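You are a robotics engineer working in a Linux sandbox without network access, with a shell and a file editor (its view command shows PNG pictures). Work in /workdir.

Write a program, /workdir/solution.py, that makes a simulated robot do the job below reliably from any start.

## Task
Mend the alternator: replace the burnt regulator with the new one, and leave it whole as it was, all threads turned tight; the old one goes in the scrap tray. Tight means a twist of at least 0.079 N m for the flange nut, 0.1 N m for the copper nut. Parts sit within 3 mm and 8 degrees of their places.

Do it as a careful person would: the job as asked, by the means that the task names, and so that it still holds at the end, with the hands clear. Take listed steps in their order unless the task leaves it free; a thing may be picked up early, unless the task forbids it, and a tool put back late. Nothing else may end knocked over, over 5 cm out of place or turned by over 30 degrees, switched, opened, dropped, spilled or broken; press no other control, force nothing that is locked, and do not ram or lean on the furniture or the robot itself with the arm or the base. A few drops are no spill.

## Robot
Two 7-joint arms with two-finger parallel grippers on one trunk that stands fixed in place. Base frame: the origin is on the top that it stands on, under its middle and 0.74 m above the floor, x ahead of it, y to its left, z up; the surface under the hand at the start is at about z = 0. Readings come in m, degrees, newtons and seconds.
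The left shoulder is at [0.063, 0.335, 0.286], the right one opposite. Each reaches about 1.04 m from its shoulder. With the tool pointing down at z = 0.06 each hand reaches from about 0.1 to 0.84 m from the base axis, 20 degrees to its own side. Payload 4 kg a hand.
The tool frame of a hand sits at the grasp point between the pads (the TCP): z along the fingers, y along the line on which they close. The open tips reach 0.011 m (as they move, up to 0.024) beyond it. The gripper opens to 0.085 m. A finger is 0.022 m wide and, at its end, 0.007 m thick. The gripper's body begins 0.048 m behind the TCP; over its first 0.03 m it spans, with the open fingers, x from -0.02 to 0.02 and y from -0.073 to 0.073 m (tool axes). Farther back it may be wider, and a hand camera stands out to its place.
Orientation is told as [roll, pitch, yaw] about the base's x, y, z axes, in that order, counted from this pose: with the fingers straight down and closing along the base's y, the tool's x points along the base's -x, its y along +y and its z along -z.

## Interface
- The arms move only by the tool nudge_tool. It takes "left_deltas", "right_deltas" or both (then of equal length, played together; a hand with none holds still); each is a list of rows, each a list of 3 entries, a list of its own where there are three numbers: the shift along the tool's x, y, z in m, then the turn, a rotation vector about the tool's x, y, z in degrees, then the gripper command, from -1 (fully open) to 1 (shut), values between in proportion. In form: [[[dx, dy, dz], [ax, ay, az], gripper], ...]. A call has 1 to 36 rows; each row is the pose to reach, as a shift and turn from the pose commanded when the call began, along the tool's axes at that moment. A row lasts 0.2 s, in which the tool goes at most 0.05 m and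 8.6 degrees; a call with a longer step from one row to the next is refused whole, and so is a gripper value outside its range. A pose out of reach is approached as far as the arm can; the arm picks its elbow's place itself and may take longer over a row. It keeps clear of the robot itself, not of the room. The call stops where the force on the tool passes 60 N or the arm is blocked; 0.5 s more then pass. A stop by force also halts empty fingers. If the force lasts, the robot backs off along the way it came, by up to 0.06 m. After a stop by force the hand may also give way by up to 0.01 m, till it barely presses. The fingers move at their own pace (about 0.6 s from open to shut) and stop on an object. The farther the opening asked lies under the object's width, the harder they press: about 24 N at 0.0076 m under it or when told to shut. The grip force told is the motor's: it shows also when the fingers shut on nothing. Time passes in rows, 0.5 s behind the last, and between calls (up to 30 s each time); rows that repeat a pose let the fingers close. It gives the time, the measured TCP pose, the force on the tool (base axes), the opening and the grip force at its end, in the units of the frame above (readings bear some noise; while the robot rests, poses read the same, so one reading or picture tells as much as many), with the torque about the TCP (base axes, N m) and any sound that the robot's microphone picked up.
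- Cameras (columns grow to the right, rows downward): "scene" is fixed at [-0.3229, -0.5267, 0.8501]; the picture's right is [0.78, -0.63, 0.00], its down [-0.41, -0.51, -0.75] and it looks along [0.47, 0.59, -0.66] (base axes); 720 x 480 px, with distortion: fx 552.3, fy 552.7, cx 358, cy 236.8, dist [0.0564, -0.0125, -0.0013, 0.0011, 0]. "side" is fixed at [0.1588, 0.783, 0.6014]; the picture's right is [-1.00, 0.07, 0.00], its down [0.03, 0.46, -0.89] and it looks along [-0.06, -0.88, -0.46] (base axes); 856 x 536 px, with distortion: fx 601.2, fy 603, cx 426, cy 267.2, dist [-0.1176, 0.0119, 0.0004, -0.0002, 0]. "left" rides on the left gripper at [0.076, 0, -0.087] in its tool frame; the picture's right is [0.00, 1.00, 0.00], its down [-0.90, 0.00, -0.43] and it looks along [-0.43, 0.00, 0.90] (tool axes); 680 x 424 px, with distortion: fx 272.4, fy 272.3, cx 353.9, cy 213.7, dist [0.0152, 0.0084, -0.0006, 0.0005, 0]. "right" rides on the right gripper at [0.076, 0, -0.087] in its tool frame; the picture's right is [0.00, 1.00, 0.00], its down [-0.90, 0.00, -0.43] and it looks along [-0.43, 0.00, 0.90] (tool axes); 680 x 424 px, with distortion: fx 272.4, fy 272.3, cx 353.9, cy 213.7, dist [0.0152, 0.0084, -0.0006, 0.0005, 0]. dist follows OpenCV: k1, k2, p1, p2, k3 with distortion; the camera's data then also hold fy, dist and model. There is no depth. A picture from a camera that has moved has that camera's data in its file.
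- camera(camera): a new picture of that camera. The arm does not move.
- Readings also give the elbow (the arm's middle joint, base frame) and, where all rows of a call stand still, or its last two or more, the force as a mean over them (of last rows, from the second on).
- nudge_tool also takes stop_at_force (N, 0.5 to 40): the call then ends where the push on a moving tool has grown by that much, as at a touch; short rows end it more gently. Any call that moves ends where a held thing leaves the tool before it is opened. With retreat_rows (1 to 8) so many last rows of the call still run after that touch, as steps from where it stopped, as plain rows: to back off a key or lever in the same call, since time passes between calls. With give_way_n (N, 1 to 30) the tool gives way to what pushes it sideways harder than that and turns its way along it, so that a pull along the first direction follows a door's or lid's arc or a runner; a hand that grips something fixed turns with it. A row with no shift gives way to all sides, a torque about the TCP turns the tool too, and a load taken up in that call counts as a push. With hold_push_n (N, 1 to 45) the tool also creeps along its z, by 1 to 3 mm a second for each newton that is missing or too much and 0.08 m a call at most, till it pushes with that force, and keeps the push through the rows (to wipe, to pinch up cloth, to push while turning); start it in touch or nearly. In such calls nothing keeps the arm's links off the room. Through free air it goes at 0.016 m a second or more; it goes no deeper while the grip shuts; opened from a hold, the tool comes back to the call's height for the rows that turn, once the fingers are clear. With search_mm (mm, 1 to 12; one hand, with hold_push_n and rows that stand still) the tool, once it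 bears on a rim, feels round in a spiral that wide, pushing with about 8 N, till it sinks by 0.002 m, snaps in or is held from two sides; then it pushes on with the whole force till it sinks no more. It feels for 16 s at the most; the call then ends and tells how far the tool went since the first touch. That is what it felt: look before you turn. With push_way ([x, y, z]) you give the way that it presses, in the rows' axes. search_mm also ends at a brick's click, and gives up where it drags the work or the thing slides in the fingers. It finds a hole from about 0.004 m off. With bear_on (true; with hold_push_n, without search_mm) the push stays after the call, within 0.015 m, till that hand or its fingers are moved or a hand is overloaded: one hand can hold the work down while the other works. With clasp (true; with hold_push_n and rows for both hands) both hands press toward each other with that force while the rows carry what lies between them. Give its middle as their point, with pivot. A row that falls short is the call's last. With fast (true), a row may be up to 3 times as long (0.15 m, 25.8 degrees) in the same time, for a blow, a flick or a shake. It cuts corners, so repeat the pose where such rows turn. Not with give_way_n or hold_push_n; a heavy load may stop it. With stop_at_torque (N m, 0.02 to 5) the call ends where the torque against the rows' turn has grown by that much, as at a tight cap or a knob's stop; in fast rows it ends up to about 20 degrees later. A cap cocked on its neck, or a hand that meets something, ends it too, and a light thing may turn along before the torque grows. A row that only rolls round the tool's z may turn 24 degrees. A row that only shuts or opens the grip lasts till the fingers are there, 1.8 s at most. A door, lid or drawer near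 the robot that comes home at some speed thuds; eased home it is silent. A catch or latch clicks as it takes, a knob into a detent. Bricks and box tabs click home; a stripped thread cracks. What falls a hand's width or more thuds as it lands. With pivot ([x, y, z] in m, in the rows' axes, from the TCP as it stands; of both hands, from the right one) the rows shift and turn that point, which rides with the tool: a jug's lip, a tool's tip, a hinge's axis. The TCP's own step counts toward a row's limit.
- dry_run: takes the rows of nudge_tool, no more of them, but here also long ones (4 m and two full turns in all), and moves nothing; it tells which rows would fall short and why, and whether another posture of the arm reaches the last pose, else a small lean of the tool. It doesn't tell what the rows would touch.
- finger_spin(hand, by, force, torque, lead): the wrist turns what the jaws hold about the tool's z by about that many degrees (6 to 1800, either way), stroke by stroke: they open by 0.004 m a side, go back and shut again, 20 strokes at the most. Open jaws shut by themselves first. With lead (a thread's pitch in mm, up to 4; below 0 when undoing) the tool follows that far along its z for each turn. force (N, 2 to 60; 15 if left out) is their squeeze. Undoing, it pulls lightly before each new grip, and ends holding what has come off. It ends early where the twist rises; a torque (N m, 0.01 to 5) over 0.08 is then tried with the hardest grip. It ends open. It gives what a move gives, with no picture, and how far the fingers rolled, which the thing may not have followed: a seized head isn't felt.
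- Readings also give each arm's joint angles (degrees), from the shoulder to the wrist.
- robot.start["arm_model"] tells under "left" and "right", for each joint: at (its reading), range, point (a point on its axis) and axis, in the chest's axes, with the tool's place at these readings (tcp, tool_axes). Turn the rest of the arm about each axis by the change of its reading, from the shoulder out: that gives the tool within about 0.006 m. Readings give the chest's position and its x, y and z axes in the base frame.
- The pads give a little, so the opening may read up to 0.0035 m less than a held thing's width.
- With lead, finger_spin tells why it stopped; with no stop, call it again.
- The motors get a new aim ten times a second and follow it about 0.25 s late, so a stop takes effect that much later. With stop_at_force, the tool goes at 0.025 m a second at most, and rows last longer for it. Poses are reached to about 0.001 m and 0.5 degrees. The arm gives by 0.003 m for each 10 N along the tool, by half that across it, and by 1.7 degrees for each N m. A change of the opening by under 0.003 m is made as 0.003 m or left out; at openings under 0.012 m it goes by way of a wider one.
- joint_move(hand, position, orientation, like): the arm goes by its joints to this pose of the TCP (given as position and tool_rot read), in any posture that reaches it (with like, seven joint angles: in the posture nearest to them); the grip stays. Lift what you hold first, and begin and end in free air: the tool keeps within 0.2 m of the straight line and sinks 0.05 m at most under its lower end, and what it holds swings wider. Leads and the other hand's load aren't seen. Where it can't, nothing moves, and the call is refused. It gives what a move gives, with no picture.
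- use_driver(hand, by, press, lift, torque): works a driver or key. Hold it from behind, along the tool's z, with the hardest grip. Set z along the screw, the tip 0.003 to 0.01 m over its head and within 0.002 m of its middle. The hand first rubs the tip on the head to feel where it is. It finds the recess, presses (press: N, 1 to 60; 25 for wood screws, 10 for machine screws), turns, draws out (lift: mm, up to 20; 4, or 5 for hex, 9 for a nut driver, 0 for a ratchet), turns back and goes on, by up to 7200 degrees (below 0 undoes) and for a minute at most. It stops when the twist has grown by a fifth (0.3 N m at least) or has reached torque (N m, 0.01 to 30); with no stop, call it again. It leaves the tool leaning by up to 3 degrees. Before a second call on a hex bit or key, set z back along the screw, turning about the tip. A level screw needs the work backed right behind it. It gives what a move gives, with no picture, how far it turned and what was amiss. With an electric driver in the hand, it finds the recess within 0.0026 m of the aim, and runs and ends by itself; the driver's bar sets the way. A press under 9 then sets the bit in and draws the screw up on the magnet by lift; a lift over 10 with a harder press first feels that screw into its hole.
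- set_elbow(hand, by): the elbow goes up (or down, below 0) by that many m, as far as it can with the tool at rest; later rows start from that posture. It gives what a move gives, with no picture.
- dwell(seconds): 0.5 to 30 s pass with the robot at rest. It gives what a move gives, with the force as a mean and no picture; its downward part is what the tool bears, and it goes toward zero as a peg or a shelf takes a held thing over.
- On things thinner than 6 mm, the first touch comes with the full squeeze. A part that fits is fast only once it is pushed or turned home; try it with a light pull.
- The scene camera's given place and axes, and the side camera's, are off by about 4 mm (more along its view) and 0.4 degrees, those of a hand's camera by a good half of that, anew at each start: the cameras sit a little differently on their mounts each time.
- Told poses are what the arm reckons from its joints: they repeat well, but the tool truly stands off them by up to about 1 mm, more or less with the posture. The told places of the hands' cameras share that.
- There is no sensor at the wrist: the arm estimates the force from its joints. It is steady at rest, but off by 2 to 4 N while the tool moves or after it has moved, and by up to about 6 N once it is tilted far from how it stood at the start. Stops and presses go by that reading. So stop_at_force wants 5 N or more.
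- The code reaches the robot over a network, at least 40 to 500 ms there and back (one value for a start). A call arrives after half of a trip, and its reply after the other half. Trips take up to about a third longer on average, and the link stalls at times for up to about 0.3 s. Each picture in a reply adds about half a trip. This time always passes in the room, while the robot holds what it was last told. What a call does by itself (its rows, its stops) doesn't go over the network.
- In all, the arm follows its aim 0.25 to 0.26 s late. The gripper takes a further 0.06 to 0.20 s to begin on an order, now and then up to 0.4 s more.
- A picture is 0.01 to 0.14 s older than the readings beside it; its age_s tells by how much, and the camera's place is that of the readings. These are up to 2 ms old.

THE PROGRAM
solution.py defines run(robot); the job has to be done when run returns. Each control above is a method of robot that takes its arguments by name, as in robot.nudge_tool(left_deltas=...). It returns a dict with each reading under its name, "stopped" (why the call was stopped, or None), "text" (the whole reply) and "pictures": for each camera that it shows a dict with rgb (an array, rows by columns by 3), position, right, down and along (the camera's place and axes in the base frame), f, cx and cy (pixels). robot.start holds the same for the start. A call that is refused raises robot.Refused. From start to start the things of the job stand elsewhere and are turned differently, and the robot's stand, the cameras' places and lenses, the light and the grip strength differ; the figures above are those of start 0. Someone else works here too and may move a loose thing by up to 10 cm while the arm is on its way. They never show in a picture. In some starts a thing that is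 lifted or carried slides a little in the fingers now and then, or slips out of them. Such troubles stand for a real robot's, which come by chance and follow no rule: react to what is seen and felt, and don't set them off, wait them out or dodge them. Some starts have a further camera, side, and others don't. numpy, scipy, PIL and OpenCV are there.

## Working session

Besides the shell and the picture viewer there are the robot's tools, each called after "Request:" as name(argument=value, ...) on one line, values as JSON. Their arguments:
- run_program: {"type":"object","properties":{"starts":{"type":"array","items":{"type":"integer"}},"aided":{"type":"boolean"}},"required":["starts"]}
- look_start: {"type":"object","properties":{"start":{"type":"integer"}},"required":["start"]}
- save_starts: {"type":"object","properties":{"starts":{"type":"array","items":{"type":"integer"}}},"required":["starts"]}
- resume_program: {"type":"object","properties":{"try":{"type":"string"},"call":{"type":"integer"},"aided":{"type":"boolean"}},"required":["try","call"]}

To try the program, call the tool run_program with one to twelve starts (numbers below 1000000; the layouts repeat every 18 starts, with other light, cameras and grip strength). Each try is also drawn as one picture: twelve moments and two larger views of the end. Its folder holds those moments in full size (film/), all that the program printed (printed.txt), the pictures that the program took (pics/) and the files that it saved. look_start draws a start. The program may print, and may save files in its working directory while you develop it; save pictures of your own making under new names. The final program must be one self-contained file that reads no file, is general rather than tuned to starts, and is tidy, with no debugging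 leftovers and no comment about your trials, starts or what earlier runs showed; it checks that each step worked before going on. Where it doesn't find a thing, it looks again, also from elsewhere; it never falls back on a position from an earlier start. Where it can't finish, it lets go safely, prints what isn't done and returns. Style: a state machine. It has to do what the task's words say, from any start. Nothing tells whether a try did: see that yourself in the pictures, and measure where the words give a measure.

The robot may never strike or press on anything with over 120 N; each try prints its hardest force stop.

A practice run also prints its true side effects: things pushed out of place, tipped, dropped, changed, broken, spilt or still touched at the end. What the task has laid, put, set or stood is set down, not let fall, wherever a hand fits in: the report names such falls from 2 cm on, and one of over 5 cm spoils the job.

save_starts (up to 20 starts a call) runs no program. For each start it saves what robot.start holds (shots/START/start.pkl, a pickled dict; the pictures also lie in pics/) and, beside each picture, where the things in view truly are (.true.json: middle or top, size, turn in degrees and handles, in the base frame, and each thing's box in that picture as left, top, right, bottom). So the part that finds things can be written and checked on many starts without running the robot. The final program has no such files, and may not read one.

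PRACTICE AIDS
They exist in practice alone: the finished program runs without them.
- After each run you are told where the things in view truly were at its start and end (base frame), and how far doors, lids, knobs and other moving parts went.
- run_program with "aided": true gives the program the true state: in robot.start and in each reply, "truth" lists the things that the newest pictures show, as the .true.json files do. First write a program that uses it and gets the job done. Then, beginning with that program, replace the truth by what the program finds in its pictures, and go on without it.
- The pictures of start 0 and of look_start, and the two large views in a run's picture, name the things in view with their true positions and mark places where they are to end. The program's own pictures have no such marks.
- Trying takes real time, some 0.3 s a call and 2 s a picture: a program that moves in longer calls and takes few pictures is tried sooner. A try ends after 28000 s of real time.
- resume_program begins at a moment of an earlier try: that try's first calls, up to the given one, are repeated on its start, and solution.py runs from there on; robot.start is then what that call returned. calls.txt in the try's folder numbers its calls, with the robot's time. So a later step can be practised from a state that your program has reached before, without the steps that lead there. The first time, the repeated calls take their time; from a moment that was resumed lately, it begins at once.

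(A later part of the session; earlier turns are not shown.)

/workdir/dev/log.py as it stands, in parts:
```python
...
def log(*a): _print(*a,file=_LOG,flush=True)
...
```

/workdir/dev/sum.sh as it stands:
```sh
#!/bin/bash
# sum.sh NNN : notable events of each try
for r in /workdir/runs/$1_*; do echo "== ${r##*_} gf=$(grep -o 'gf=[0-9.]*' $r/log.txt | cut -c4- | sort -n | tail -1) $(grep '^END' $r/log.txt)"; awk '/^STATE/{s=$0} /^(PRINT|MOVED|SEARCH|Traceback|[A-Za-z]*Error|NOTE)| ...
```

Request:
run_program(starts=[1,2,4,10,15,16,70,75,77,79,80,81], aided=true)

```text
start 1: the program ran to its end; ended at 1147 s after 485 calls; force stops 0; side effects: none; picture: runs/023_start1/film.png
truly, at the start (base frame, m): new regulator middle [0.085, -0.047, 0.012], turned 88.0 degrees; slip ring guard middle [0.198, 0.12, 0.146], turned -90.0 degrees; alternator cover middle [0.2, 0.12, 0.153], turned -90.0 degrees; insulating bush middle [0.235, 0.15, 0.167], turned -90.0 degrees; flange nut middle [0.174, 0.16, 0.165], turned -90.0 degrees; flange nut middle [0.174, 0.08, 0.165], turned -90.0 degrees; copper nut middle [0.235, 0.15, 0.177], turned -90.0 degrees; burnt regulator middle [0.167, 0.12, 0.146], turned -90.0 degrees; scrap top [0.235, -0.103, 0.004], turned -80.0 degrees; alternator leaflet middle [0.458, 0.039, 0.133], turned -80.0 degrees; bearing cap middle [0.435, -0.21, 0.01], turned -92.0 degrees
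truly, at the end (base frame, m): new regulator middle [0.168, 0.12, 0.146], turned -90.0 degrees; slip ring guard middle [0.198, 0.12, 0.146], turned -92.0 degrees; alternator cover middle [0.201, 0.12, 0.153], turned -90.0 degrees; insulating bush middle [0.236, 0.15, 0.167], turned -92.0 degrees; flange nut middle [0.174, 0.16, 0.165], turned 122.0 degrees; flange nut middle [0.174, 0.08, 0.165], turned 171.0 degrees; copper nut middle [0.235, 0.15, 0.177], turned 124.0 degrees; burnt regulator middle [0.235, -0.095, 0.016], turned -170.0 degrees; scrap top [0.235, -0.103, 0.004], turned -80.0 degrees; clear lid middle [0.24, -0.445, 0.032], turned -90.0 degrees; fuse board leaflet middle [0.474, -0.7, 0.133], turned -90.0 degrees; black relay middle [0.105, -0.51, 0.026], turned -90.0 degrees; grey relay middle [0.105, -0.45, 0.026], turned -90.0 degrees
end INSPECT burnt regulator 1147

start 2: the program ran to its end; ended at 1138 s after 400 calls; force stops 0; side effects: none; picture: runs/023_start2/film.png
truly, at the start (base frame, m): new regulator middle [0.062, 0.169, 0.012], turned -63.0 degrees; alternator cover middle [0.2, 0.12, 0.153], turned -90.0 degrees; insulating bush middle [0.235, 0.15, 0.167], turned -90.0 degrees; flange nut middle [0.174, 0.16, 0.165], turned -90.0 degrees; flange nut middle [0.174, 0.08, 0.165], turned -90.0 degrees; copper nut middle [0.235, 0.15, 0.177], turned -90.0 degrees; burnt regulator middle [0.167, 0.12, 0.146], turned -90.0 degrees; scrap top [0.136, -0.122, 0.004], turned -73.0 degrees; alternator leaflet middle [0.438, 0.127, 0.133], turned -98.0 degrees
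truly, at the end (base frame, m): new regulator middle [0.167, 0.12, 0.146], turned -90.0 degrees; alternator cover middle [0.201, 0.12, 0.153], turned -90.0 degrees; insulating bush middle [0.235, 0.149, 0.167], turned -31.0 degrees; flange nut middle [0.174, 0.16, 0.165], turned 177.0 degrees; flange nut middle [0.174, 0.08, 0.165], turned 167.0 degrees; copper nut middle [0.235, 0.15, 0.177], turned 119.0 degrees; burnt regulator middle [0.135, -0.117, 0.016], turned -162.0 degrees; scrap top [0.136, -0.122, 0.004], turned -73.0 degrees; clear lid middle [0.24, -0.445, 0.032], turned -90.0 degrees; fuse board leaflet middle [0.474, -0.7, 0.133], turned -90.0 degrees; black relay middle [0.105, -0.51, 0.026], turned -90.0 degrees; grey relay middle [0.105, -0.45, 0.026], turned -90.0 degrees
end INSPECT burnt regulator 1138

start 4: the program ran to its end; ended at 1485 s after 480 calls; force stops 0; side effects: none; picture: runs/023_start4/film.png
truly, at the start (base frame, m): new regulator middle [0.053, -0.154, 0.012], turned 113.0 degrees; slip ring guard middle [0.198, 0.12, 0.146], turned -90.0 degrees; alternator cover middle [0.2, 0.12, 0.153], turned -90.0 degrees; insulating bush middle [0.235, 0.15, 0.167], turned -90.0 degrees; flange nut middle [0.174, 0.16, 0.165], turned -90.0 degrees; flange nut middle [0.174, 0.08, 0.165], turned -90.0 degrees; copper nut middle [0.235, 0.15, 0.177], turned -90.0 degrees; burnt regulator middle [0.167, 0.12, 0.146], turned -90.0 degrees; scrap top [0.186, -0.1, 0.004], turned -90.0 degrees; alternator leaflet middle [0.435, 0.202, 0.133], turned -91.0 degrees
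truly, at the end (base frame, m): new regulator middle [0.167, 0.12, 0.146], turned -90.0 degrees; slip ring guard middle [0.199, 0.12, 0.146], turned -91.0 degrees; alternator cover middle [0.2, 0.12, 0.153], turned -90.0 degrees; insulating bush middle [0.235, 0.15, 0.167], turned -91.0 degrees; flange nut middle [0.174, 0.16, 0.165], turned 123.0 degrees; flange nut middle [0.174, 0.08, 0.165], turned 171.0 degrees; copper nut middle [0.235, 0.15, 0.177], turned -56.0 degrees; burnt regulator middle [0.186, -0.095, 0.016], turned -178.0 degrees; scrap top [0.186, -0.1, 0.004], turned -90.0 degrees; clear lid middle [0.24, -0.445, 0.032], turned -90.0 degrees; fuse board leaflet middle [0.474, -0.7, 0.133], turned -90.0 degrees; black relay middle [0.105, -0.51, 0.026], turned -90.0 degrees; grey relay middle [0.105, -0.45, 0.026], turned -90.0 degrees
end INSPECT burnt regulator 1485

start 10: the program ran to its end; ended at 1493 s after 673 calls; force stops 0; side effects: none; picture: runs/023_start10/film.png
truly, at the start (base frame, m): new regulator middle [0.063, -0.105, 0.012], turned 20.0 degrees; alternator cover middle [0.2, 0.12, 0.153], turned -90.0 degrees; insulating bush middle [0.235, 0.15, 0.167], turned -90.0 degrees; flange nut middle [0.174, 0.16, 0.165], turned -90.0 degrees; flange nut middle [0.174, 0.08, 0.165], turned -90.0 degrees; copper nut middle [0.235, 0.15, 0.177], turned -90.0 degrees; burnt regulator middle [0.167, 0.12, 0.146], turned -90.0 degrees; scrap top [0.219, -0.135, 0.004], turned -96.0 degrees; alternator leaflet middle [0.436, 0.085, 0.133], turned -83.0 degrees; bearing cap middle [0.435, -0.21, 0.01], turned -92.0 degrees; scrap tray middle [0.219, -0.135, 0.015], turned -96.0 degrees
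truly, at the end (base frame, m): new regulator middle [0.168, 0.12, 0.146], turned -90.0 degrees; slip ring guard middle [0.192, -0.019, 0.012], turned -129.0 degrees; alternator cover middle [0.349, -0.28, 0.024], turned -87.0 degrees; insulating bush middle [0.096, -0.18, 0.006], turned -88.0 degrees; flange nut middle [0.229, -0.016, 0.004], turned -29.0 degrees; flange nut middle [0.043, -0.176, 0.004], turned -15.0 degrees; copper nut middle [0.304, -0.02, 0.005], turned -30.0 degrees; burnt regulator middle [0.22, -0.135, 0.016], turned 177.0 degrees; scrap top [0.219, -0.135, 0.004], turned -96.0 degrees; clear lid middle [0.24, -0.445, 0.032], turned -90.0 degrees; fuse board leaflet middle [0.474, -0.7, 0.133], turned -90.0 degrees; black relay middle [0.105, -0.51, 0.026], turned -90.0 degrees; grey relay middle [0.105, -0.45, 0.026], turned -90.0 degrees
end SEARCH slip ring guard 1493

start 15: the program ran to its end; ended at 781 s after 317 calls; force stops 0; side effects: al guard is still touched; picture: runs/023_start15/film.png
truly, at the start (base frame, m): new regulator middle [0.084, -0.097, 0.012], turned -74.0 degrees; alternator cover middle [0.2, 0.12, 0.153], turned -90.0 degrees; insulating bush middle [0.235, 0.15, 0.167], turned -90.0 degrees; flange nut middle [0.174, 0.16, 0.165], turned -90.0 degrees; flange nut middle [0.174, 0.08, 0.165], turned -90.0 degrees; copper nut middle [0.235, 0.15, 0.177], turned -90.0 degrees; burnt regulator middle [0.167, 0.12, 0.146], turned -90.0 degrees; scrap top [0.234, -0.102, 0.004], turned -125.0 degrees; alternator leaflet middle [0.453, 0.245, 0.133], turned -88.0 degrees
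truly, at the end (base frame, m): new regulator middle [0.167, 0.12, 0.146], turned -91.0 degrees; slip ring guard middle [0.371, -0.257, 0.012], turned -157.0 degrees; alternator cover middle [0.445, -0.084, 0.024], turned -75.0 degrees; insulating bush middle [0.356, -0.016, 0.006], turned -135.0 degrees; flange nut middle [0.32, 0.013, 0.004], turned 15.0 degrees; flange nut middle [0.32, 0.063, 0.004], turned 60.0 degrees; copper nut middle [0.136, -0.031, 0.005], turned 0.0 degrees; burnt regulator middle [0.233, -0.1, 0.016], turned -157.0 degrees; scrap top [0.234, -0.102, 0.004], turned -125.0 degrees; bearing cap middle [0.435, -0.21, 0.01], turned -92.0 degrees; scrap tray middle [0.234, -0.102, 0.015], turned -125.0 degrees; clear lid middle [0.24, -0.445, 0.032], turned -90.0 degrees; grey relay middle [0.105, -0.45, 0.026], turned -90.0 degrees; black relay middle [0.105, -0.51, 0.026], turned -90.0 degrees; relay block middle [0.075, -0.48, 0.009], turned -90.0 degrees; green relay middle [0.045, -0.45, 0.026], turned -90.0 degrees
end PUT_ASIDE slip ring guard 781

start 16: the program ran to its end; ended at 693 s after 417 calls; force stops 0; side effects: al guard is still touched; picture: runs/023_start16/film.png
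truly, at the start (base frame, m): new regulator middle [0.252, 0.059, 0.012], turned 74.0 degrees; slip ring guard middle [0.148, 0.07, 0.146], turned -90.0 degrees; alternator cover middle [0.15, 0.07, 0.153], turned -90.0 degrees; insulating bush middle [0.185, 0.1, 0.167], turned -90.0 degrees; flange nut middle [0.124, 0.11, 0.165], turned -90.0 degrees; flange nut middle [0.124, 0.03, 0.165], turned -90.0 degrees; copper nut middle [0.185, 0.1, 0.177], turned -90.0 degrees; burnt regulator middle [0.117, 0.07, 0.146], turned -90.0 degrees; scrap top [0.206, -0.132, 0.004], turned -105.0 degrees; alternator leaflet middle [0.439, 0.004, 0.133], turned -88.0 degrees; bearing cap middle [0.385, -0.26, 0.01], turned -92.0 degrees
truly, at the end (base frame, m): new regulator middle [0.118, 0.07, 0.146], turned -90.0 degrees; slip ring guard middle [0.295, -0.261, 0.012], turned -168.0 degrees; alternator cover middle [0.32, 0.324, 0.024], turned -15.0 degrees; insulating bush middle [0.288, -0.012, 0.006], turned -90.0 degrees; flange nut middle [0.093, -0.08, 0.004], turned 105.0 degrees; flange nut middle [0.048, -0.096, 0.004], turned 30.0 degrees; copper nut middle [0.285, 0.195, 0.005], turned 90.0 degrees; burnt regulator middle [0.206, -0.135, 0.016], turned -138.0 degrees; scrap top [0.206, -0.132, 0.004], turned -105.0 degrees; bearing cap middle [0.385, -0.26, 0.01], turned -92.0 degrees; scrap tray middle [0.206, -0.132, 0.015], turned -105.0 degrees; clear lid middle [0.19, -0.495, 0.032], turned -90.0 degrees; alternator leaflet middle [0.439, 0.004, 0.133], turned -88.0 degrees; grey relay middle [0.055, -0.5, 0.026], turned -90.0 degrees; relay block middle [0.025, -0.53, 0.009], turned -90.0 degrees; black relay middle [0.055, -0.56, 0.026], turned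 -90.0 degrees
end PUT_ASIDE slip ring guard 656

start 70: the program ran to its end; ended at 1175 s after 428 calls; force stops 0; side effects: none; picture: runs/023_start70/film.png
truly, at the start (base frame, m): new regulator middle [0.252, 0.059, 0.012], turned 74.0 degrees; alternator cover middle [0.15, 0.07, 0.153], turned -90.0 degrees; insulating bush middle [0.185, 0.1, 0.167], turned -90.0 degrees; flange nut middle [0.124, 0.11, 0.165], turned -90.0 degrees; flange nut middle [0.124, 0.03, 0.165], turned -90.0 degrees; copper nut middle [0.185, 0.1, 0.177], turned -90.0 degrees; burnt regulator middle [0.117, 0.07, 0.146], turned -90.0 degrees; scrap top [0.206, -0.132, 0.004], turned -105.0 degrees; alternator leaflet middle [0.439, 0.004, 0.133], turned -88.0 degrees; bearing cap middle [0.385, -0.26, 0.01], turned -92.0 degrees
truly, at the end (base frame, m): new regulator middle [0.117, 0.07, 0.146], turned -90.0 degrees; slip ring guard middle [0.147, 0.07, 0.146], turned -93.0 degrees; alternator cover middle [0.15, 0.07, 0.153], turned -91.0 degrees; insulating bush middle [0.185, 0.1, 0.167], turned -91.0 degrees; flange nut middle [0.124, 0.11, 0.165], turned 162.0 degrees; flange nut middle [0.124, 0.03, 0.165], turned 156.0 degrees; copper nut middle [0.185, 0.1, 0.177], turned 105.0 degrees; burnt regulator middle [0.202, -0.134, 0.016], turned -133.0 degrees; scrap top [0.206, -0.132, 0.004], turned -105.0 degrees; clear lid middle [0.19, -0.495, 0.032], turned -90.0 degrees; fuse board leaflet middle [0.424, -0.75, 0.133], turned -90.0 degrees; camshaft middle [0.218, 0.745, 0.041], turned 0.0 degrees
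end INSPECT burnt regulator 1175

start 75: the program ran to its end; ended at 1475 s after 603 calls; force stops 0; side effects: none; picture: runs/023_start75/film.png
truly, at the start (base frame, m): new regulator middle [0.028, -0.14, 0.012], turned 155.0 degrees; alternator cover middle [0.2, 0.12, 0.153], turned -90.0 degrees; insulating bush middle [0.235, 0.15, 0.167], turned -90.0 degrees; flange nut middle [0.174, 0.16, 0.165], turned -90.0 degrees; flange nut middle [0.174, 0.08, 0.165], turned -90.0 degrees; copper nut middle [0.235, 0.15, 0.177], turned -90.0 degrees; burnt regulator middle [0.167, 0.12, 0.146], turned -90.0 degrees; scrap top [0.237, -0.097, 0.004], turned -100.0 degrees; alternator leaflet middle [0.462, 0.085, 0.133], turned -81.0 degrees; bearing cap middle [0.435, -0.21, 0.01], turned -92.0 degrees; scrap tray middle [0.237, -0.097, 0.015], turned -100.0 degrees
truly, at the end (base frame, m): new regulator middle [0.167, 0.12, 0.146], turned -90.0 degrees; alternator cover middle [0.2, 0.121, 0.153], turned -90.0 degrees; insulating bush middle [0.235, 0.15, 0.167], turned -92.0 degrees; flange nut middle [0.174, 0.16, 0.165], turned 114.0 degrees; flange nut middle [0.174, 0.08, 0.165], turned 163.0 degrees; copper nut middle [0.235, 0.15, 0.177], turned 116.0 degrees; burnt regulator middle [0.234, -0.095, 0.016], turned -131.0 degrees; scrap top [0.237, -0.097, 0.004], turned -100.0 degrees; clear lid middle [0.24, -0.445, 0.032], turned -90.0 degrees; fuse board leaflet middle [0.474, -0.7, 0.133], turned -90.0 degrees; black relay middle [0.105, -0.51, 0.026], turned -90.0 degrees; grey relay middle [0.105, -0.45, 0.026], turned -90.0 degrees
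end INSPECT burnt regulator 1475

start 77: the program ran to its end; ended at 1037 s after 417 calls; force stops 0; side effects: none; picture: runs/023_start77/film.png
truly, at the start (base frame, m): new regulator middle [0.068, -0.133, 0.012], turned -111.0 degrees; slip ring guard middle [0.198, 0.02, 0.146], turned -90.0 degrees; alternator cover middle [0.2, 0.02, 0.153], turned -90.0 degrees; insulating bush middle [0.235, 0.05, 0.167], turned -90.0 degrees; flange nut middle [0.174, 0.06, 0.165], turned -90.0 degrees; flange nut middle [0.174, -0.02, 0.165], turned -90.0 degrees; copper nut middle [0.235, 0.05, 0.177], turned -90.0 degrees; burnt regulator middle [0.167, 0.02, 0.146], turned -90.0 degrees; scrap top [0.22, -0.194, 0.004], turned -73.0 degrees; alternator leaflet middle [0.47, 0.062, 0.133], turned -99.0 degrees; scrap tray middle [0.22, -0.194, 0.015], turned -73.0 degrees; bearing cap middle [0.435, -0.31, 0.01], turned -92.0 degrees
truly, at the end (base frame, m): new regulator middle [0.167, 0.02, 0.146], turned -90.0 degrees; alternator cover middle [0.201, 0.02, 0.153], turned -90.0 degrees; insulating bush middle [0.235, 0.05, 0.167], turned -89.0 degrees; flange nut middle [0.174, 0.06, 0.165], turned 165.0 degrees; flange nut middle [0.174, -0.02, 0.165], turned 157.0 degrees; copper nut middle [0.235, 0.05, 0.177], turned 104.0 degrees; burnt regulator middle [0.221, -0.194, 0.016], turned -164.0 degrees; scrap top [0.22, -0.194, 0.004], turned -73.0 degrees; clear lid middle [0.24, -0.545, 0.032], turned -90.0 degrees; camshaft middle [0.268, 0.695, 0.041], turned 0.0 degrees; grey relay middle [0.105, -0.55, 0.026], turned -90.0 degrees; black relay middle [0.105, -0.61, 0.026], turned -90.0 degrees; camshaft rest middle [0.323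, 0.695, 0.02], turned 0.0 degrees
end INSPECT burnt regulator 1037

start 79: the program ran to its end; ended at 1177 s after 392 calls; force stops 0; side effects: none; picture: runs/023_start79/film.png
truly, at the start (base frame, m): new regulator middle [0.034, -0.196, 0.012], turned -38.0 degrees; alternator cover middle [0.2, 0.12, 0.153], turned -90.0 degrees; insulating bush middle [0.235, 0.15, 0.167], turned -90.0 degrees; flange nut middle [0.174, 0.16, 0.165], turned -90.0 degrees; flange nut middle [0.174, 0.08, 0.165], turned -90.0 degrees; copper nut middle [0.235, 0.15, 0.177], turned -90.0 degrees; burnt regulator middle [0.167, 0.12, 0.146], turned -90.0 degrees; scrap top [0.197, -0.115, 0.004], turned -116.0 degrees; alternator leaflet middle [0.443, 0.087, 0.133], turned -97.0 degrees; bearing cap middle [0.435, -0.21, 0.01], turned -92.0 degrees; scrap tray middle [0.197, -0.115, 0.015], turned -116.0 degrees
truly, at the end (base frame, m): new regulator middle [0.168, 0.12, 0.146], turned -90.0 degrees; alternator cover middle [0.2, 0.121, 0.153], turned -90.0 degrees; insulating bush middle [0.235, 0.151, 0.167], turned -91.0 degrees; flange nut middle [0.174, 0.16, 0.165], turned 123.0 degrees; flange nut middle [0.174, 0.08, 0.165], turned 172.0 degrees; copper nut middle [0.235, 0.15, 0.177], turned 125.0 degrees; burnt regulator middle [0.197, -0.116, 0.016], turned -150.0 degrees; scrap top [0.197, -0.115, 0.004], turned -116.0 degrees; clear lid middle [0.24, -0.445, 0.032], turned -90.0 degrees; fuse board leaflet middle [0.474, -0.7, 0.133], turned -90.0 degrees; black relay middle [0.105, -0.51, 0.026], turned -90.0 degrees; grey relay middle [0.105, -0.45, 0.026], turned -90.0 degrees
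end INSPECT burnt regulator 1177

start 80: the program ran to its end; ended at 1076 s after 383 calls; force stops 0; side effects: none; picture: runs/023_start80/film.png
truly, at the start (base frame, m): new regulator middle [0.141, -0.024, 0.012], turned 104.0 degrees; slip ring guard middle [0.198, 0.12, 0.146], turned -90.0 degrees; alternator cover middle [0.2, 0.12, 0.153], turned -90.0 degrees; insulating bush middle [0.235, 0.15, 0.167], turned -90.0 degrees; flange nut middle [0.174, 0.16, 0.165], turned -90.0 degrees; flange nut middle [0.174, 0.08, 0.165], turned -90.0 degrees; copper nut middle [0.235, 0.15, 0.177], turned -90.0 degrees; burnt regulator middle [0.167, 0.12, 0.146], turned -90.0 degrees; scrap top [0.277, -0.13, 0.004], turned -77.0 degrees; alternator leaflet middle [0.49, 0.134, 0.133], turned -90.0 degrees; bearing cap middle [0.435, -0.21, 0.01], turned -92.0 degrees; scrap tray middle [0.277, -0.13, 0.015], turned -77.0 degrees
truly, at the end (base frame, m): new regulator middle [0.167, 0.12, 0.146], turned -91.0 degrees; slip ring guard middle [0.198, 0.12, 0.146], turned -91.0 degrees; alternator cover middle [0.2, 0.121, 0.153], turned -90.0 degrees; insulating bush middle [0.235, 0.151, 0.167], turned -91.0 degrees; flange nut middle [0.174, 0.16, 0.165], turned 121.0 degrees; flange nut middle [0.174, 0.08, 0.165], turned 170.0 degrees; copper nut middle [0.235, 0.15, 0.177], turned 121.0 degrees; burnt regulator middle [0.276, -0.126, 0.016], turned -165.0 degrees; scrap top [0.277, -0.13, 0.004], turned -77.0 degrees; clear lid middle [0.24, -0.445, 0.032], turned -90.0 degrees; fuse board leaflet middle [0.474, -0.7, 0.133], turned -90.0 degrees; black relay middle [0.105, -0.51, 0.026], turned -90.0 degrees; grey relay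 middle [0.105, -0.45, 0.026], turned -90.0 degrees
end INSPECT burnt regulator 1076

start 81: the program ran to its end; ended at 702 s after 331 calls; force stops 0; side effects: al guard is still touched; picture: runs/023_start81/film.png
truly, at the start (base frame, m): new regulator middle [0.002, -0.124, 0.012], turned -96.0 degrees; alternator cover middle [0.15, 0.07, 0.153], turned -90.0 degrees; insulating bush middle [0.185, 0.1, 0.167], turned -90.0 degrees; flange nut middle [0.124, 0.11, 0.165], turned -90.0 degrees; flange nut middle [0.124, 0.03, 0.165], turned -90.0 degrees; copper nut middle [0.185, 0.1, 0.177], turned -90.0 degrees; burnt regulator middle [0.117, 0.07, 0.146], turned -90.0 degrees; scrap top [0.142, -0.147, 0.004], turned -73.0 degrees; alternator leaflet middle [0.383, 0.103, 0.133], turned -100.0 degrees; bearing cap middle [0.385, -0.26, 0.01], turned -92.0 degrees; scrap tray middle [0.142, -0.147, 0.015], turned -73.0 degrees
truly, at the end (base frame, m): new regulator middle [0.118, 0.07, 0.146], turned -90.0 degrees; slip ring guard middle [0.51, -0.123, 0.012], turned -134.0 degrees; alternator cover middle [0.262, -0.303, 0.024], turned -90.0 degrees; insulating bush middle [0.325, -0.179, 0.006], turned -88.0 degrees; flange nut middle [0.034, -0.208, 0.004], turned -90.0 degrees; flange nut middle [0.274, -0.204, 0.004], turned 75.0 degrees; copper nut middle [0.273, -0.156, 0.005], turned 45.0 degrees; burnt regulator middle [0.141, -0.144, 0.016], turned -162.0 degrees; scrap top [0.142, -0.147, 0.004], turned -73.0 degrees; bearing cap middle [0.385, -0.26, 0.01], turned -92.0 degrees; alternator leaflet middle [0.383, 0.103, 0.133], turned -100.0 degrees; scrap tray middle [0.142, -0.147, 0.015], turned -73.0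 degrees; clear lid middle [0.19, -0.495, 0.032], turned -90.0 degrees; fuse board leaflet middle [0.424, -0.75, 0.133], turned -90.0 degrees
end PUT_ASIDE slip ring guard 678
```

```bash
cd /workdir && sed -i 's/NOTE)|thud/NOTE [A-Z])|thud/' dev/sum.sh && dev/sum.sh 023 7 | cut -c1-165
```

```text
== start1 gf=26.6 END t 1146.9
  FIT insulating bush call 339 t 891 cpu 20 :: PRINT insulating bush: it does not sit in its place
  FIT insulating bush call 339 t 891 cpu 20 :: NOTE SEAT [([0.235, 0.149, 0.167], -91.0, 0)]
  FIT insulating bush call 361 t 914 cpu 21 :: PRINT insulating bush: it does not sit in its place
  FIT insulating bush call 361 t 914 cpu 21 :: NOTE SEAT [([0.235, 0.15, 0.167], -92.0, 0)]
  FIT insulating bush call 383 t 936 cpu 21 :: PRINT insulating bush: it does not sit in its place
  FIT insulating bush call 383 t 936 cpu 21 :: NOTE SEAT [([0.236, 0.149, 0.167], -90.0, 0)]
  FIT insulating bush call 405 t 958 cpu 21 :: PRINT insulating bush: it does not sit in its place
== start10 gf=41.5 END t 1492.6
  PICK_UP slip ring guard call 220 t 618 cpu 19 :: PRINT slip ring guard: the fingers have not taken it
  PICK_UP slip ring guard call 220 t 618 cpu 19 :: NOTE LOOSE [([0.192, -0.019, 0.012], -129.0, 0)]
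  PICK_UP slip ring guard call 247 t 670 cpu 37 :: PRINT slip ring guard: no hand can get at it
  PICK_UP slip ring guard call 247 t 670 cpu 37 :: NOTE LOOSE [([0.192, -0.019, 0.012], -129.0, 0)]
  PICK_UP slip ring guard call 267 t 706 cpu 53 :: PRINT slip ring guard: no hand can get at it
  PICK_UP slip ring guard call 267 t 706 cpu 53 :: NOTE LOOSE [([0.192, -0.019, 0.012], -129.0, 0)]
  PICK_UP slip ring guard call 299 t 756 cpu 72 :: PRINT slip ring guard: it is not where it was
== start15 gf=42.5 END t 780.7
  PICK_UP new regulator call 192 t 530 cpu 17 :: PRINT new regulator: it is not where it was
  PICK_UP new regulator call 192 t 530 cpu 17 :: NOTE LOOSE [([0.011, -0.125, 0.012], -77.0, 0)]
  FIT slip ring guard call 253 t 669 cpu 130 :: PRINT slip ring guard: it does not go on
  FIT slip ring guard call 253 t 669 cpu 130 :: NOTE HAND [([0.189, 0.119, 0.162], -89.0, 7)]
  PUT_ASIDE slip ring guard call 290 t 716 cpu  :: PRINT slip ring guard: something is in the way of setting it down
  PUT_ASIDE slip ring guard call 290 t 716 cpu  :: NOTE HAND [([0.358, -0.149, 0.012], 166.0, 7)]
  PUT_ASIDE slip ring guard call 293 t 723 cpu  :: PRINT slip ring guard: something is in the way of setting it down
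== start16 gf=33.6 END t 656.1
  FIT slip ring guard call 221 t 579 cpu 18 :: PRINT slip ring guard: it does not go on
  FIT slip ring guard call 221 t 579 cpu 18 :: NOTE HAND [([0.145, 0.07, 0.163], -93.0, 12)]
  PUT_ASIDE slip ring guard call 258 t 630 cpu  :: PRINT slip ring guard: something is in the way of setting it down
  PUT_ASIDE slip ring guard call 258 t 630 cpu  :: NOTE HAND [([0.062, -0.149, 0.012], 176.0, 10)]
  PUT_ASIDE slip ring guard call 261 t 637 cpu  :: PRINT slip ring guard: something is in the way of setting it down
  PUT_ASIDE slip ring guard call 261 t 637 cpu  :: NOTE HAND [([0.169, -0.276, 0.012], -108.0, 10)]
  PUT_ASIDE slip ring guard call 264 t 649 cpu  :: PRINT slip ring guard: something is in the way of setting it down
== start2 gf=35.7 END t 1137.6
== start4 gf=27.8 END t 1485.1
  TIGHTEN copper nut call 375 t 1065 cpu 21 :: PRINT copper nut: it does not sit in its place
  TIGHTEN copper nut call 375 t 1065 cpu 21 :: NOTE SEAT [([0.235, 0.15, 0.177], 125.0, 0)]
== start70 gf=31.7 END t 1175.3
  PICK_UP copper nut call 339 t 956 cpu 20 :: PRINT copper nut: the fingers have not taken it
  PICK_UP copper nut call 339 t 956 cpu 20 :: NOTE LOOSE [([0.253, 0.258, 0.005], 84.0, 0)]
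== start75 gf=42.6 END t 1474.6
  FIT alternator cover call 274 t 749 cpu 19 ::   276 [751] l 19 [ 330.3 -266.7  241.7  -59.6] w=0.0 gf=33.8 F=[0.4, 0.0, 2.8] Tz=0.12 q=[-105, -58, -131, 32, -40, 9
  FIT alternator cover call 274 t 749 cpu 19 :: PRINT alternator cover: the arm has not got there (stopped in row 5 (left hand): the held thing left the tool; the co
  FIT alternator cover call 274 t 749 cpu 19 :: NOTE HAND [([0.359, -0.256, 0.024], -87.0, 0)]
  FIT insulating bush call 401 t 1121 cpu 95 :: PRINT insulating bush: it does not sit in its place
  FIT insulating bush call 401 t 1121 cpu 95 :: NOTE SEAT [([0.235, 0.151, 0.167], -91.0, 0)]
  FIT insulating bush call 423 t 1146 cpu 95 :: PRINT insulating bush: it does not go on
  FIT insulating bush call 423 t 1146 cpu 95 :: NOTE HAND [([0.231, 0.154, 0.195], -91.0, 0)]
== start77 gf=42.5 END t 1036.8
  PICK_UP new regulator call 189 t 491 cpu 16 :: PRINT new regulator: it is not where it was
  PICK_UP new regulator call 189 t 491 cpu 16 :: NOTE LOOSE [([0.002, -0.103, 0.012], -113.0, 0)]
== start79 gf=26.6 END t 1177.0
== start80 gf=33.7 END t 1076.0
== start81 gf=28.6 END t 677.6
  FIT slip ring guard call 207 t 578 cpu 18 :: PRINT slip ring guard: it does not go on
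  FIT slip ring guard call 207 t 578 cpu 18 :: NOTE HAND [([0.137, 0.07, 0.157], -89.0, 32)]
  PUT_ASIDE slip ring guard call 244 t 628 cpu  :: PRINT slip ring guard: something is in the way of setting it down
  PUT_ASIDE slip ring guard call 244 t 628 cpu  :: NOTE HAND [([0.395, -0.174, 0.012], -149.0, 31)]
  PUT_ASIDE slip ring guard call 247 t 635 cpu  :: PRINT slip ring guard: something is in the way of setting it down
  PUT_ASIDE slip ring guard call 247 t 635 cpu  :: NOTE HAND [([0.472, -0.171, 0.012], -104.0, 32)]
  PUT_ASIDE slip ring guard call 250 t 642 cpu  :: PRINT slip ring guard: something is in the way of setting it down
```

```bash
cd /workdir && cat > dev/l.sh <<'E'
#!/bin/bash
# l.sh RUN from to : compact log between two call numbers
awk -v a=$2 -v b=$3 '/^  [0-9]+ /{n=$1} n>=a&&n<=b&&!/ pic$/' /workdir/runs/$1/log.txt | sed 's/ q=\[[^]]*\]//; s/ Tz=[-0-9.]*//; s/ gf=[0-9.]*//; s/  */ /g; s/\[ /[/g; s/, /,/g' | cut -c1-${4:-170}
E
chmod +x dev/l.sh; dev/l.sh 023_start15 245 272; echo; dev/l.sh 023_start16 214 236; echo; dev/l.sh 023_start81 200 218
```

```text
 sight new regulator 0.49 0.84 vs guess [0.7 1. -0.1 -0.7 0.6 0.1] vs true [0.9 1.1 -0.1 -0. ] tilt 0
STATE PICK_UP slip ring guard call 245 t 656 cpu 130
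 247 [662] l 20 [357.1 -158.3 80.1 -103.5] w=39.9 F=[0.5,-1.2,1.8] 
 sight slip ring guard 0.48 0.59 vs guess [-0.2 0. 0. 0. 0. 2.9] vs true [0.2 -0.6 0. 3.5] tilt 0
 250 [664] l 4 [356.6 -158.1 65.4 -100.6] w=39.9 F=[0.3,-1.9,2.1] T [-2.7 0.4 -65.4 -3.4] tilt 0 
 251 [666] l 8 [357.4 -157.7 35. -100.6] w=39.9 F=[2.4,-2.6,3.0] T [-2.2 -0.4 -35. -3.4] tilt 0 
 252 [668] l 1 [357.5 -157.7 35.3 -100.6] w=24.8 F=[2.5,-2.5,3.2] T [-1.4 0.7 -35.3 -4.4] tilt 0 
 253 [669] l 5 [357.1 -157.8 55.4 -100.6] w=24.8 F=[1.3,-1.4,-0.9] T [-1.3 0.1 -35.4 -4.4] tilt 0 
STATE FIT slip ring guard call 253 t 669 cpu 130
 255 [674] l 20 [201.8 120.4 196.3 0. ] w=24.8 F=[-0.4,-0.9,2.7] T [-1.2 0.5 -35.3 -4. ] tilt 0 
 sight slip ring guard 0.50 0.72 vs guess [1.9 0.1 3.5 0.3 1.5 -0.3] vs true [2.9 0.5 3.7 3.7] tilt 0
 257 [676] l 2 [199.2 120.2 192.7 0.1] w=24.8 F=[0.3,-0.8,2.2] T [-1.5 -0.1 -35.7 -4.1] tilt 1 
 258 [677] l 2 [199.2 120.1 192.7 0.1] w=24.8 F=[0.4,-0.8,2.1] T [-1.5 -0. -35.7 -4.1] tilt 1 
 259 [680] l 11 [199.7 119.9 169.5 0.1] w=24.8 F=[0.7,-0.5,3.1] T [-1.2 -0.1 -35.5 -4.1] tilt 2 stopped in row 10 (left hand): the force on the tool changed by as much as
 260 [682] l 6 [198.7 120.2 192.8 0.1] w=24.8 F=[-0.4,-2.4,-0.5] T [-1.2 0.6 -35.8 -4.1] tilt 2 
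 sight slip ring guard 0.50 0.60 vs guess [0.9 0.1 1.5 0.5 -0.4 -1. ] vs true [3.7 0.6 5.9 2.8] tilt 2
 262 [683] l 2 [198.8 120.6 191.4 1.1] w=24.8 F=[-0.6,-2.2,0.9] T [-1.1 -0. -35.4 -4.1] tilt 2 
 263 [684] l 2 [199.4 120. 191.7 1.1] w=24.8 F=[-0.1,-1.6,0.9] T [-1.5 0.4 -35.7 -4.1] tilt 1 
 264 [687] l 11 [199.9 120.1 169.4 1.1] w=24.8 F=[0.3,-0.7,2.1] T [-1. 0.2 -35.4 -4.1] tilt 1 stopped in row 10 (left hand): the force on the tool changed by as much as w
 265 [689] l 6 [199.4 120.3 191.4 1.1] w=24.8 F=[2.0,-0.8,-0.5] T [-1.5 0. -35.4 -4.1] tilt 1 
 sight slip ring guard 0.52 0.59 vs guess [0.6 0. 1.5 -0.1 0.8 -2.3] vs true [4.4 1.1 6.7 0.5] tilt 1
 267 [691] l 2 [195.7 120.2 189.3 3.4] w=24.8 F=[3.1,-1.9,1.6] T [-1.7 0.3 -36.3 -4.4] tilt 3 
 268 [692] l 2 [195.7 120. 189.3 3.4] w=24.8 F=[3.2,-2.0,1.6] T [-1.6 0.5 -36.3 -4.4] tilt 3 
 269 [693] l 11 [195.9 120. 186.7 3.4] w=24.8 F=[2.9,-1.8,1.8] T [-1.8 0.5 -35.7 -4.4] tilt 3 stopped in row 3 (left hand): the force on the tool changed by as much as wa
 270 [694] l 2 [195.6 120. 189.8 3.4] w=24.8 F=[2.3,-2.0,0.1] T [-1.5 0.5 -35.8 -4.4] tilt 3 
 sight slip ring guard 0.53 0.57 vs guess [1. -0. 3.2 -0.6 1.7 -4. ] vs true [5.6 0.9 10.6 -3.3] tilt 3
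 272 [696] l 2 [195.3 120.1 186.3 7.3] w=24.8 F=[1.8,-1.8,1.1] T [-2. 0.3 -36.2 -4.3] tilt 4 

 215 [572] l 19 [64.7 -153.4 79.6 -89.1] w=40.0 F=[0.8,-1.2,-2.0] T [-1.9 -0.7 -79.6 -0.9] tilt 0 
 sight slip ring guard 0.52 0.66 vs guess [-0.2 -0.2 0. 0. 0. 0.9] vs true [1. -0.3 0. 1.7] tilt 0
 218 [574] l 4 [64.9 -154.2 64.8 -88.6] w=40.0 F=[0.5,-0.2,-3.5] T [-2.7 -0.8 -64.8 -1.4] tilt 0 
 219 [576] l 7 [64.6 -153.4 35.1 -88.1] w=40.0 F=[-0.4,-1.9,-3.2] T [-1.9 -0.5 -35.1 -1.9] tilt 0 
 220 [577] l 1 [64.7 -153.5 35.4 -88.1] w=24.8 F=[-0.2,-1.9,-2.9] T [-2.1 -0.6 -35.4 -1.9] tilt 0 
 221 [579] l 5 [65.3 -154.3 55.8 -88.1] w=24.8 F=[-0.4,-0.2,-2.1] T [-1.9 -0.2 -34.8 -1.9] tilt 0 
STATE FIT slip ring guard call 221 t 579 cpu 18
 223 [584] l 18 [152.2 70.3 196.4 -0. ] w=24.8 F=[-1.5,-1.5,-2.7] T [-1.7 -0.4 -35.4 -2. ] tilt 0 
 sight slip ring guard 0.55 0.81 vs guess [0.4 0.2 2.6 0.5 0.8 -0.1] vs true [1.9 1.1 3.1 1.8] tilt 0
 225 [585] l 2 [151. 70. 194.3 -0.1] w=24.8 F=[-0.6,-2.1,-2.3] T [-2.1 0.2 -35.3 -1.9] tilt 1 
 226 [586] l 2 [151. 70. 194.2 -0.1] w=24.8 F=[-0.6,-2.1,-2.4] T [-2.1 0.2 -35.2 -1.9] tilt 1 
 227 [589] l 11 [151.6 70.6 169.2 -0.1] w=24.8 F=[1.2,-1.2,-1.5] T [-2.7 -0.4 -35.2 -1.9] tilt 1 stopped in row 11 (left hand): the force on the tool changed by as much a
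 228 [591] l 6 [151.9 70.8 194.1 -0.1] w=24.8 F=[0.2,-1.6,-2.7] T [-2. -0.6 -35.1 -1.9] tilt 1 
 sight slip ring guard 0.54 0.64 vs guess [1.3 0.1 3.1 0.1 1.3 1.2] vs true [3.2 1.3 5.7 2.9] tilt 1
 230 [592] l 2 [150.1 69.9 191.2 -1.1] w=24.8 F=[-0.7,-2.6,-3.1] T [-2.9 0.3 -36.1 -1.9] tilt 2 
 231 [594] l 2 [150.3 69.8 191.3 -1.1] w=24.8 F=[-0.6,-2.5,-3.1] T [-3.1 0.4 -36.2 -1.9] tilt 2 
 232 [596] l 11 [151.1 69.3 169.3 -1.1] w=24.8 F=[0.2,-3.8,-0.5] T [-2.8 -0.1 -35.2 -2.9] tilt 1 stopped in row 10 (left hand): the force on the tool changed by as much a
 233 [598] l 6 [151.1 69.8 190.7 -1.1] w=24.8 F=[0.5,-0.9,-0.7] T [-2.9 0.4 -35.6 -2.9] tilt 1 
 sight slip ring guard 0.41 0.69 vs guess [0.4 0.2 1.4 0.5 1. -0.7] vs true [4.5 0.9 7.6 3.2] tilt 1
 235 [600] l 2 [146.7 70.3 189.5 -0.5] w=24.8 F=[-1.4,-0.1,-1.4] T [-3.1 0.4 -35.4 -2.5] tilt 2 
 236 [601] l 2 [147.1 70.6 189.2 -0.6] w=24.8 F=[-0.1,-0.4,-1.5] T [-2.7 -0.2 -36.1 -2.4] tilt 2 

 201 [571] l 25 [402.1 -186.6 79.1 -59.9] w=39.9 F=[0.8,-2.1,0.4] 
 sight slip ring guard 0.64 0.91 vs guess [-0.3 0.6 0. 0. 0. 0.6] vs true [0.5 -1.8 0. 0.5] tilt 0
 204 [573] l 4 [402.5 -186.4 64.6 -59.5] w=39.9 F=[-0.9,0.1,0.5] T [-3.2 0.5 -64.6 -0.5] tilt 0 
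 205 [576] l 7 [402.6 -186.8 34.3 -59.5] w=39.9 F=[0.5,0.5,1.5] T [-3.7 0.6 -34.3 -0.5] tilt 0 
 206 [577] l 1 [402.6 -186.9 34.6 -59.5] w=24.7 F=[0.5,0.4,1.6] T [-3.3 1.5 -34.6 -0.5] tilt 0 
 207 [578] l 5 [402.5 -186.3 54.8 -59.5] w=24.7 F=[-0.9,0.5,0.3] T [-3.6 1.8 -34.8 -0.5] tilt 0 
STATE FIT slip ring guard call 207 t 578 cpu 18
 209 [584] l 19 [151.8 69.7 195.3 -0. ] w=24.7 F=[0.7,-1.7,2.2] T [-2.3 0.3 -35.3 0. ] tilt 0 
 sight slip ring guard 0.57 0.84 vs guess [-0.5 0. 2. -0.3 0.6 -2.9] vs true [2. -1.1 2.6 -3. ] tilt 0
 211 [585] l 2 [152. 69. 193.6 2.7] w=24.7 F=[-0.5,-2.4,1.0] T [-2.8 0.1 -35.6 -0.7] tilt 1 
 212 [586] l 2 [152. 69. 193.6 2.7] w=24.7 F=[-0.5,-2.3,1.0] T [-2.8 0.1 -35.6 -0.7] tilt 1 
 213 [590] l 11 [152.7 69.8 169.1 2.7] w=24.7 F=[1.0,-0.8,1.7] T [-2.5 0.3 -35.1 -0.7] tilt 1 stopped in row 11 (left hand): the force on the tool changed by as much as w
 214 [592] l 6 [152.8 69.9 193.4 2.7] w=24.7 F=[0.4,0.0,-0.9] T [-2.6 0.2 -35.4 -0.7] tilt 1 
 sight slip ring guard 0.52 0.59 vs guess [1. -0.1 4. -0.7 2.8 -1.5] vs true [3.2 -0.3 6.5 -3.7] tilt 1
 216 [593] l 2 [150.7 69.3 189.6 4.2] w=24.7 F=[0.7,0.0,1.6] T [-3.4 0.5 -35.5 -0.2] tilt 4 
 217 [594] l 2 [150.8 69.3 189.7 4.2] w=24.7 F=[0.7,0.0,1.7] T [-3.4 0.5 -35.6 -0.2] tilt 4 
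 218 [597] l 11 [150.8 69.4 169.2 4.2] w=24.7 F=[-0.3,-2.2,1.1] T [-3.3 0.5 -35.1 -0.2] tilt 2 stopped in row 10 (left hand): the force on the tool changed by as much as 
```

```bash
cd /workdir && cat dev/h.py && cat dev/v8.py
```

```text
import json,glob,os,sys,time
for f in sorted(glob.glob('/workdir/src/[a-z]_*.py')): exec(compile(open(f).read(),f,'exec'))
np.set_printoptions(precision=2,suppress=True,linewidth=160)
class FakeArm:
    def __init__(s): s.mount_error=np.eye(4)
def rd(f):
    d=json.load(open(f[:-4]+'.json')); d['rgb']=cv2.imread(f)[:,:,::-1].copy(); return d
def pic(f,arm,hand,opening):
    arm.pose=hand; arm.opening=opening
    if not hasattr(arm,'mount'): arm.mount=inverse(hand)@camera_pose(rd(f))
    p=Picture(rd(f),arm); p.file=f; return p
def handpose(p,rpy): return motion(1000*np.array(p),Rotation.from_euler('xyz',rpy,degrees=True).as_rotvec(degrees=True))@frame(yaw=180)
def oldpics(run,arm):
    import re
    L=[l for l in open(run+'/log.txt') if ' p=[' in l]; fs=sorted(glob.glob(run+'/pics/*_left.png'))[1:]
    out=[]
    for l,f in zip(L,fs):
        m=re.search(r'p=(\[.*?\]).*rot=(\[.*?\]).* w=(\S+)',l); out.append(pic(f,arm,handpose(eval(m[1]),eval(m[2])),1000*float(m[3])))
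    return out
def bgr(p,g=0.8): return (np.clip(p.tone*0.8,0,1)**g*255).astype(np.uint8)[...,::-1].copy()
def overlay(p,shape,pose,half=60,sc=4,txt='',size=None):
    P,uv,n=shown_edges(p,shape,pose,p.clear()); c=np.round(p.project(apply(pose,[np.mean(shape.points,0)]))[0])
    M=np.array([[sc,0,sc*(half-c[0])],[0,sc,sc*(half-c[1])]],float)
    im=cv2.warpAffine(bgr(p),M,(int(2*half*sc),)*2,flags=cv2.INTER_CUBIC)
    for u in uv@M[:,:2].T+M[:,2]: cv2.circle(im,(int(round(u[0])),int(round(u[1]))),1 if sc>2 else 0,(0,255,0),-1)
    cv2.putText(im,txt,(3,12),0,.4,(0,255,255)); return im
def grid(ims,cols,out='tmp/a.png'):
    h=max(i.shape[0] for i in ims); w=max(i.shape[1] for i in ims); M=np.zeros(((len(ims)+cols-1)//cols*h,cols*w,3),np.uint8)
    for k,i in enumerate(ims): M[k//cols*h:k//cols*h+i.shape[0],k%cols*w:k%cols*w+i.shape[1]]=i
    cv2.imwrite(out,M)
def tpose(t):
    c=1000*np.array(t.get('centre',t.get('top'))); dx={'new regulator':6.4,'burnt regulator':6.4,'slip ring guard':2.5}.get(t['name'],0)
    return frame(c[0],c[1],1000*t.get('foot_top_z',[0])[0],t['yaw']+90)@frame(dx)
def err(a,b,m=360): return np.r_[(a-b)[:3,3],(yaw_of(a)-yaw_of(b)+m/2)%m-m/2].round(1)
import pickle
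KIND={'copper nut':COPPER_NUT,'flange nut':FLANGE_NUT,'insulating bush':BUSH,'alternator cover':COVER,'slip ring guard':GUARD,'burnt regulator':REGULATOR,'new regulator':REGULATOR}
def labelled(run,pred=lambda d:True):
    D=pickle.load(open(run+'/pics.pkl','rb')); fs=sorted(f for f in glob.glob(run+'/pics/*.png') if not os.path.basename(f).startswith('000'))
    assert len(fs)==len(D),(run,len(fs),len(D))
    M={}
    for side in {d['side'] for d in D}:
        ms=[inverse(d['hand'])@camera_pose(json.load(open(f[:-4]+'.json'))) for d,f in zip(D,fs) if d['side']==side and d['place']!='HAND']
        v=np.median([np.r_[m[:3,3],turn_of(inverse(ms[0])@m)] for m in ms],0); M[side]=motion(v[:3],turn_of(ms[0]@motion(turn=v[3:])))
    for d,f in zip(D,fs):
        d['file']=f; d['run']=run; d['mount']=M[d['side']]; d['hand']=camera_pose(json.load(open(f[:-4]+'.json')))@inverse(d['mount'])
        if d['part'] and d['place']!='UNKNOWN' and pred(d):
            d['exp']=d['hand']@inverse(d['grip']) if d['place']=='HAND' else d['alt']@d['seat'] if d['place']=='SEAT' else d['pose']
            ts=[t for t in d['truth'] or [] if t['name']==d['part']]
            d['t']=min(ts,key=lambda t:np.linalg.norm(1000*np.array(t['centre'])-d['exp'][:3,3])) if ts else None
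            d['true']=tpose(d['t']) if ts else None
            yield d
def dpic(d):
    a=FakeArm(); a.mount_error=d['error']; a.mount=d['mount']; return pic(d['file'],a,d['hand'],d['opening'])
exec(open('dev/h.py').read())
# in hand and on seat: bias from the nuts, then 5-dof sight; negatives
R=collections.defaultdict(list); NEG=collections.defaultdict(list)
SEATS={'copper nut':[frame(*TERMINAL,173)],'insulating bush':[frame(*TERMINAL,161)],'flange nut':[frame(*s,161) for s in STUDS],'slip ring guard':[frame(z=134)],'alternator cover':[frame(z=129)],'new regulator':[frame(-26.4,0,134)]}
def seat_slack(k): return (0.4,0.4,2.5,0,0,0) if k.symmetry<360 else (0.7,0.7,2,2,2,4)
for run in sorted(glob.glob(sys.argv[1])):
  if not os.path.exists(run+'/pics.pkl'): continue
  D=list(labelled(run,lambda d:d['state']!='SEARCH' and d['side']=='left' and d['n']<400)); B=[]
  for d in D:
    if d['state']=='TAKE_OFF' and 'nut' in d['part']:
      p=dpic(d); k=KIND[d['part']]; q=sight(p,k,p.hand@inverse(k.grasps[0].pose),(1,1,0,0,0,0),p.hand); B.append((inverse(p.hand)@q)[:2,3])
  b=np.median(B,0)
  for d in D:
    if d['true'] is None or d['state']=='INSPECT': continue
    k=KIND[d['part']]; p=dpic(d); m=p.arm.mount; p.arm.mount_error=inverse(m)@frame(*-b)@m@p.arm.mount_error
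    if d['place']=='HAND':
      ax=p.hand@frame(z=-18); g=d['exp']
      q=sight(p,k,g,(1.5,0.2,1.5,0,0,0) if k.symmetry<360 else (1.5,0.3,1.5,2,4,4),ax)
      e=ax[:3,:3].T@(q-g)[:3,3]; t=ax[:3,:3].T@Rotation.from_matrix(q[:3,:3]@g[:3,:3].T).as_rotvec(degrees=True)
      dy=wrap(yaw_of(d['true'])-yaw_of(g)) if k.symmetry==360 else 0
      R[d['part'],'HAND'].append([*e,t[0],t[1],t[2]-dy,*SEEN[-1]])
      if d['t']['tilt']>1 or abs(dy)>2: print(run[9:],d['n'],d['part'],e.round(1),t.round(1),'true',d['t']['tilt'],round(dy,1))
    if d['place']=='SEAT':
      g=d['exp']; q=sight(p,k,g,seat_slack(k)); e=inverse(g)@q; dy=wrap(yaw_of(d['true'])-yaw_of(g)) if k.symmetry==360 else 0
      R[d['part'],'SEAT'].append([*e[:3,3],*(turn_of(e)-(0,0,dy)),*SEEN[-1]])
      order=['new regulator','slip ring guard','alternator cover','flange nut','insulating bush','copper nut']; i=order.index(d['part'])
      for nm in order[i+1:i+2]+(['insulating bush'] if i==2 else []):
        for s in SEATS[nm]: sight(p,KIND[nm],d['alt']@s,seat_slack(KIND[nm])); NEG[nm].append(SEEN[-1])
for n,v in sorted(R.items()):
    v=np.array(v); print(n,len(v),'mean',v.mean(0)[:6].round(1),'sd',v.std(0)[:6].round(1),'min',v.min(0)[6:],round(v[:,6:].sum(1).min(),2))
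for n,v in NEG.items(): v=np.array(v); print('neg',n,v.max(0),v.sum(1).max().round(2))
```

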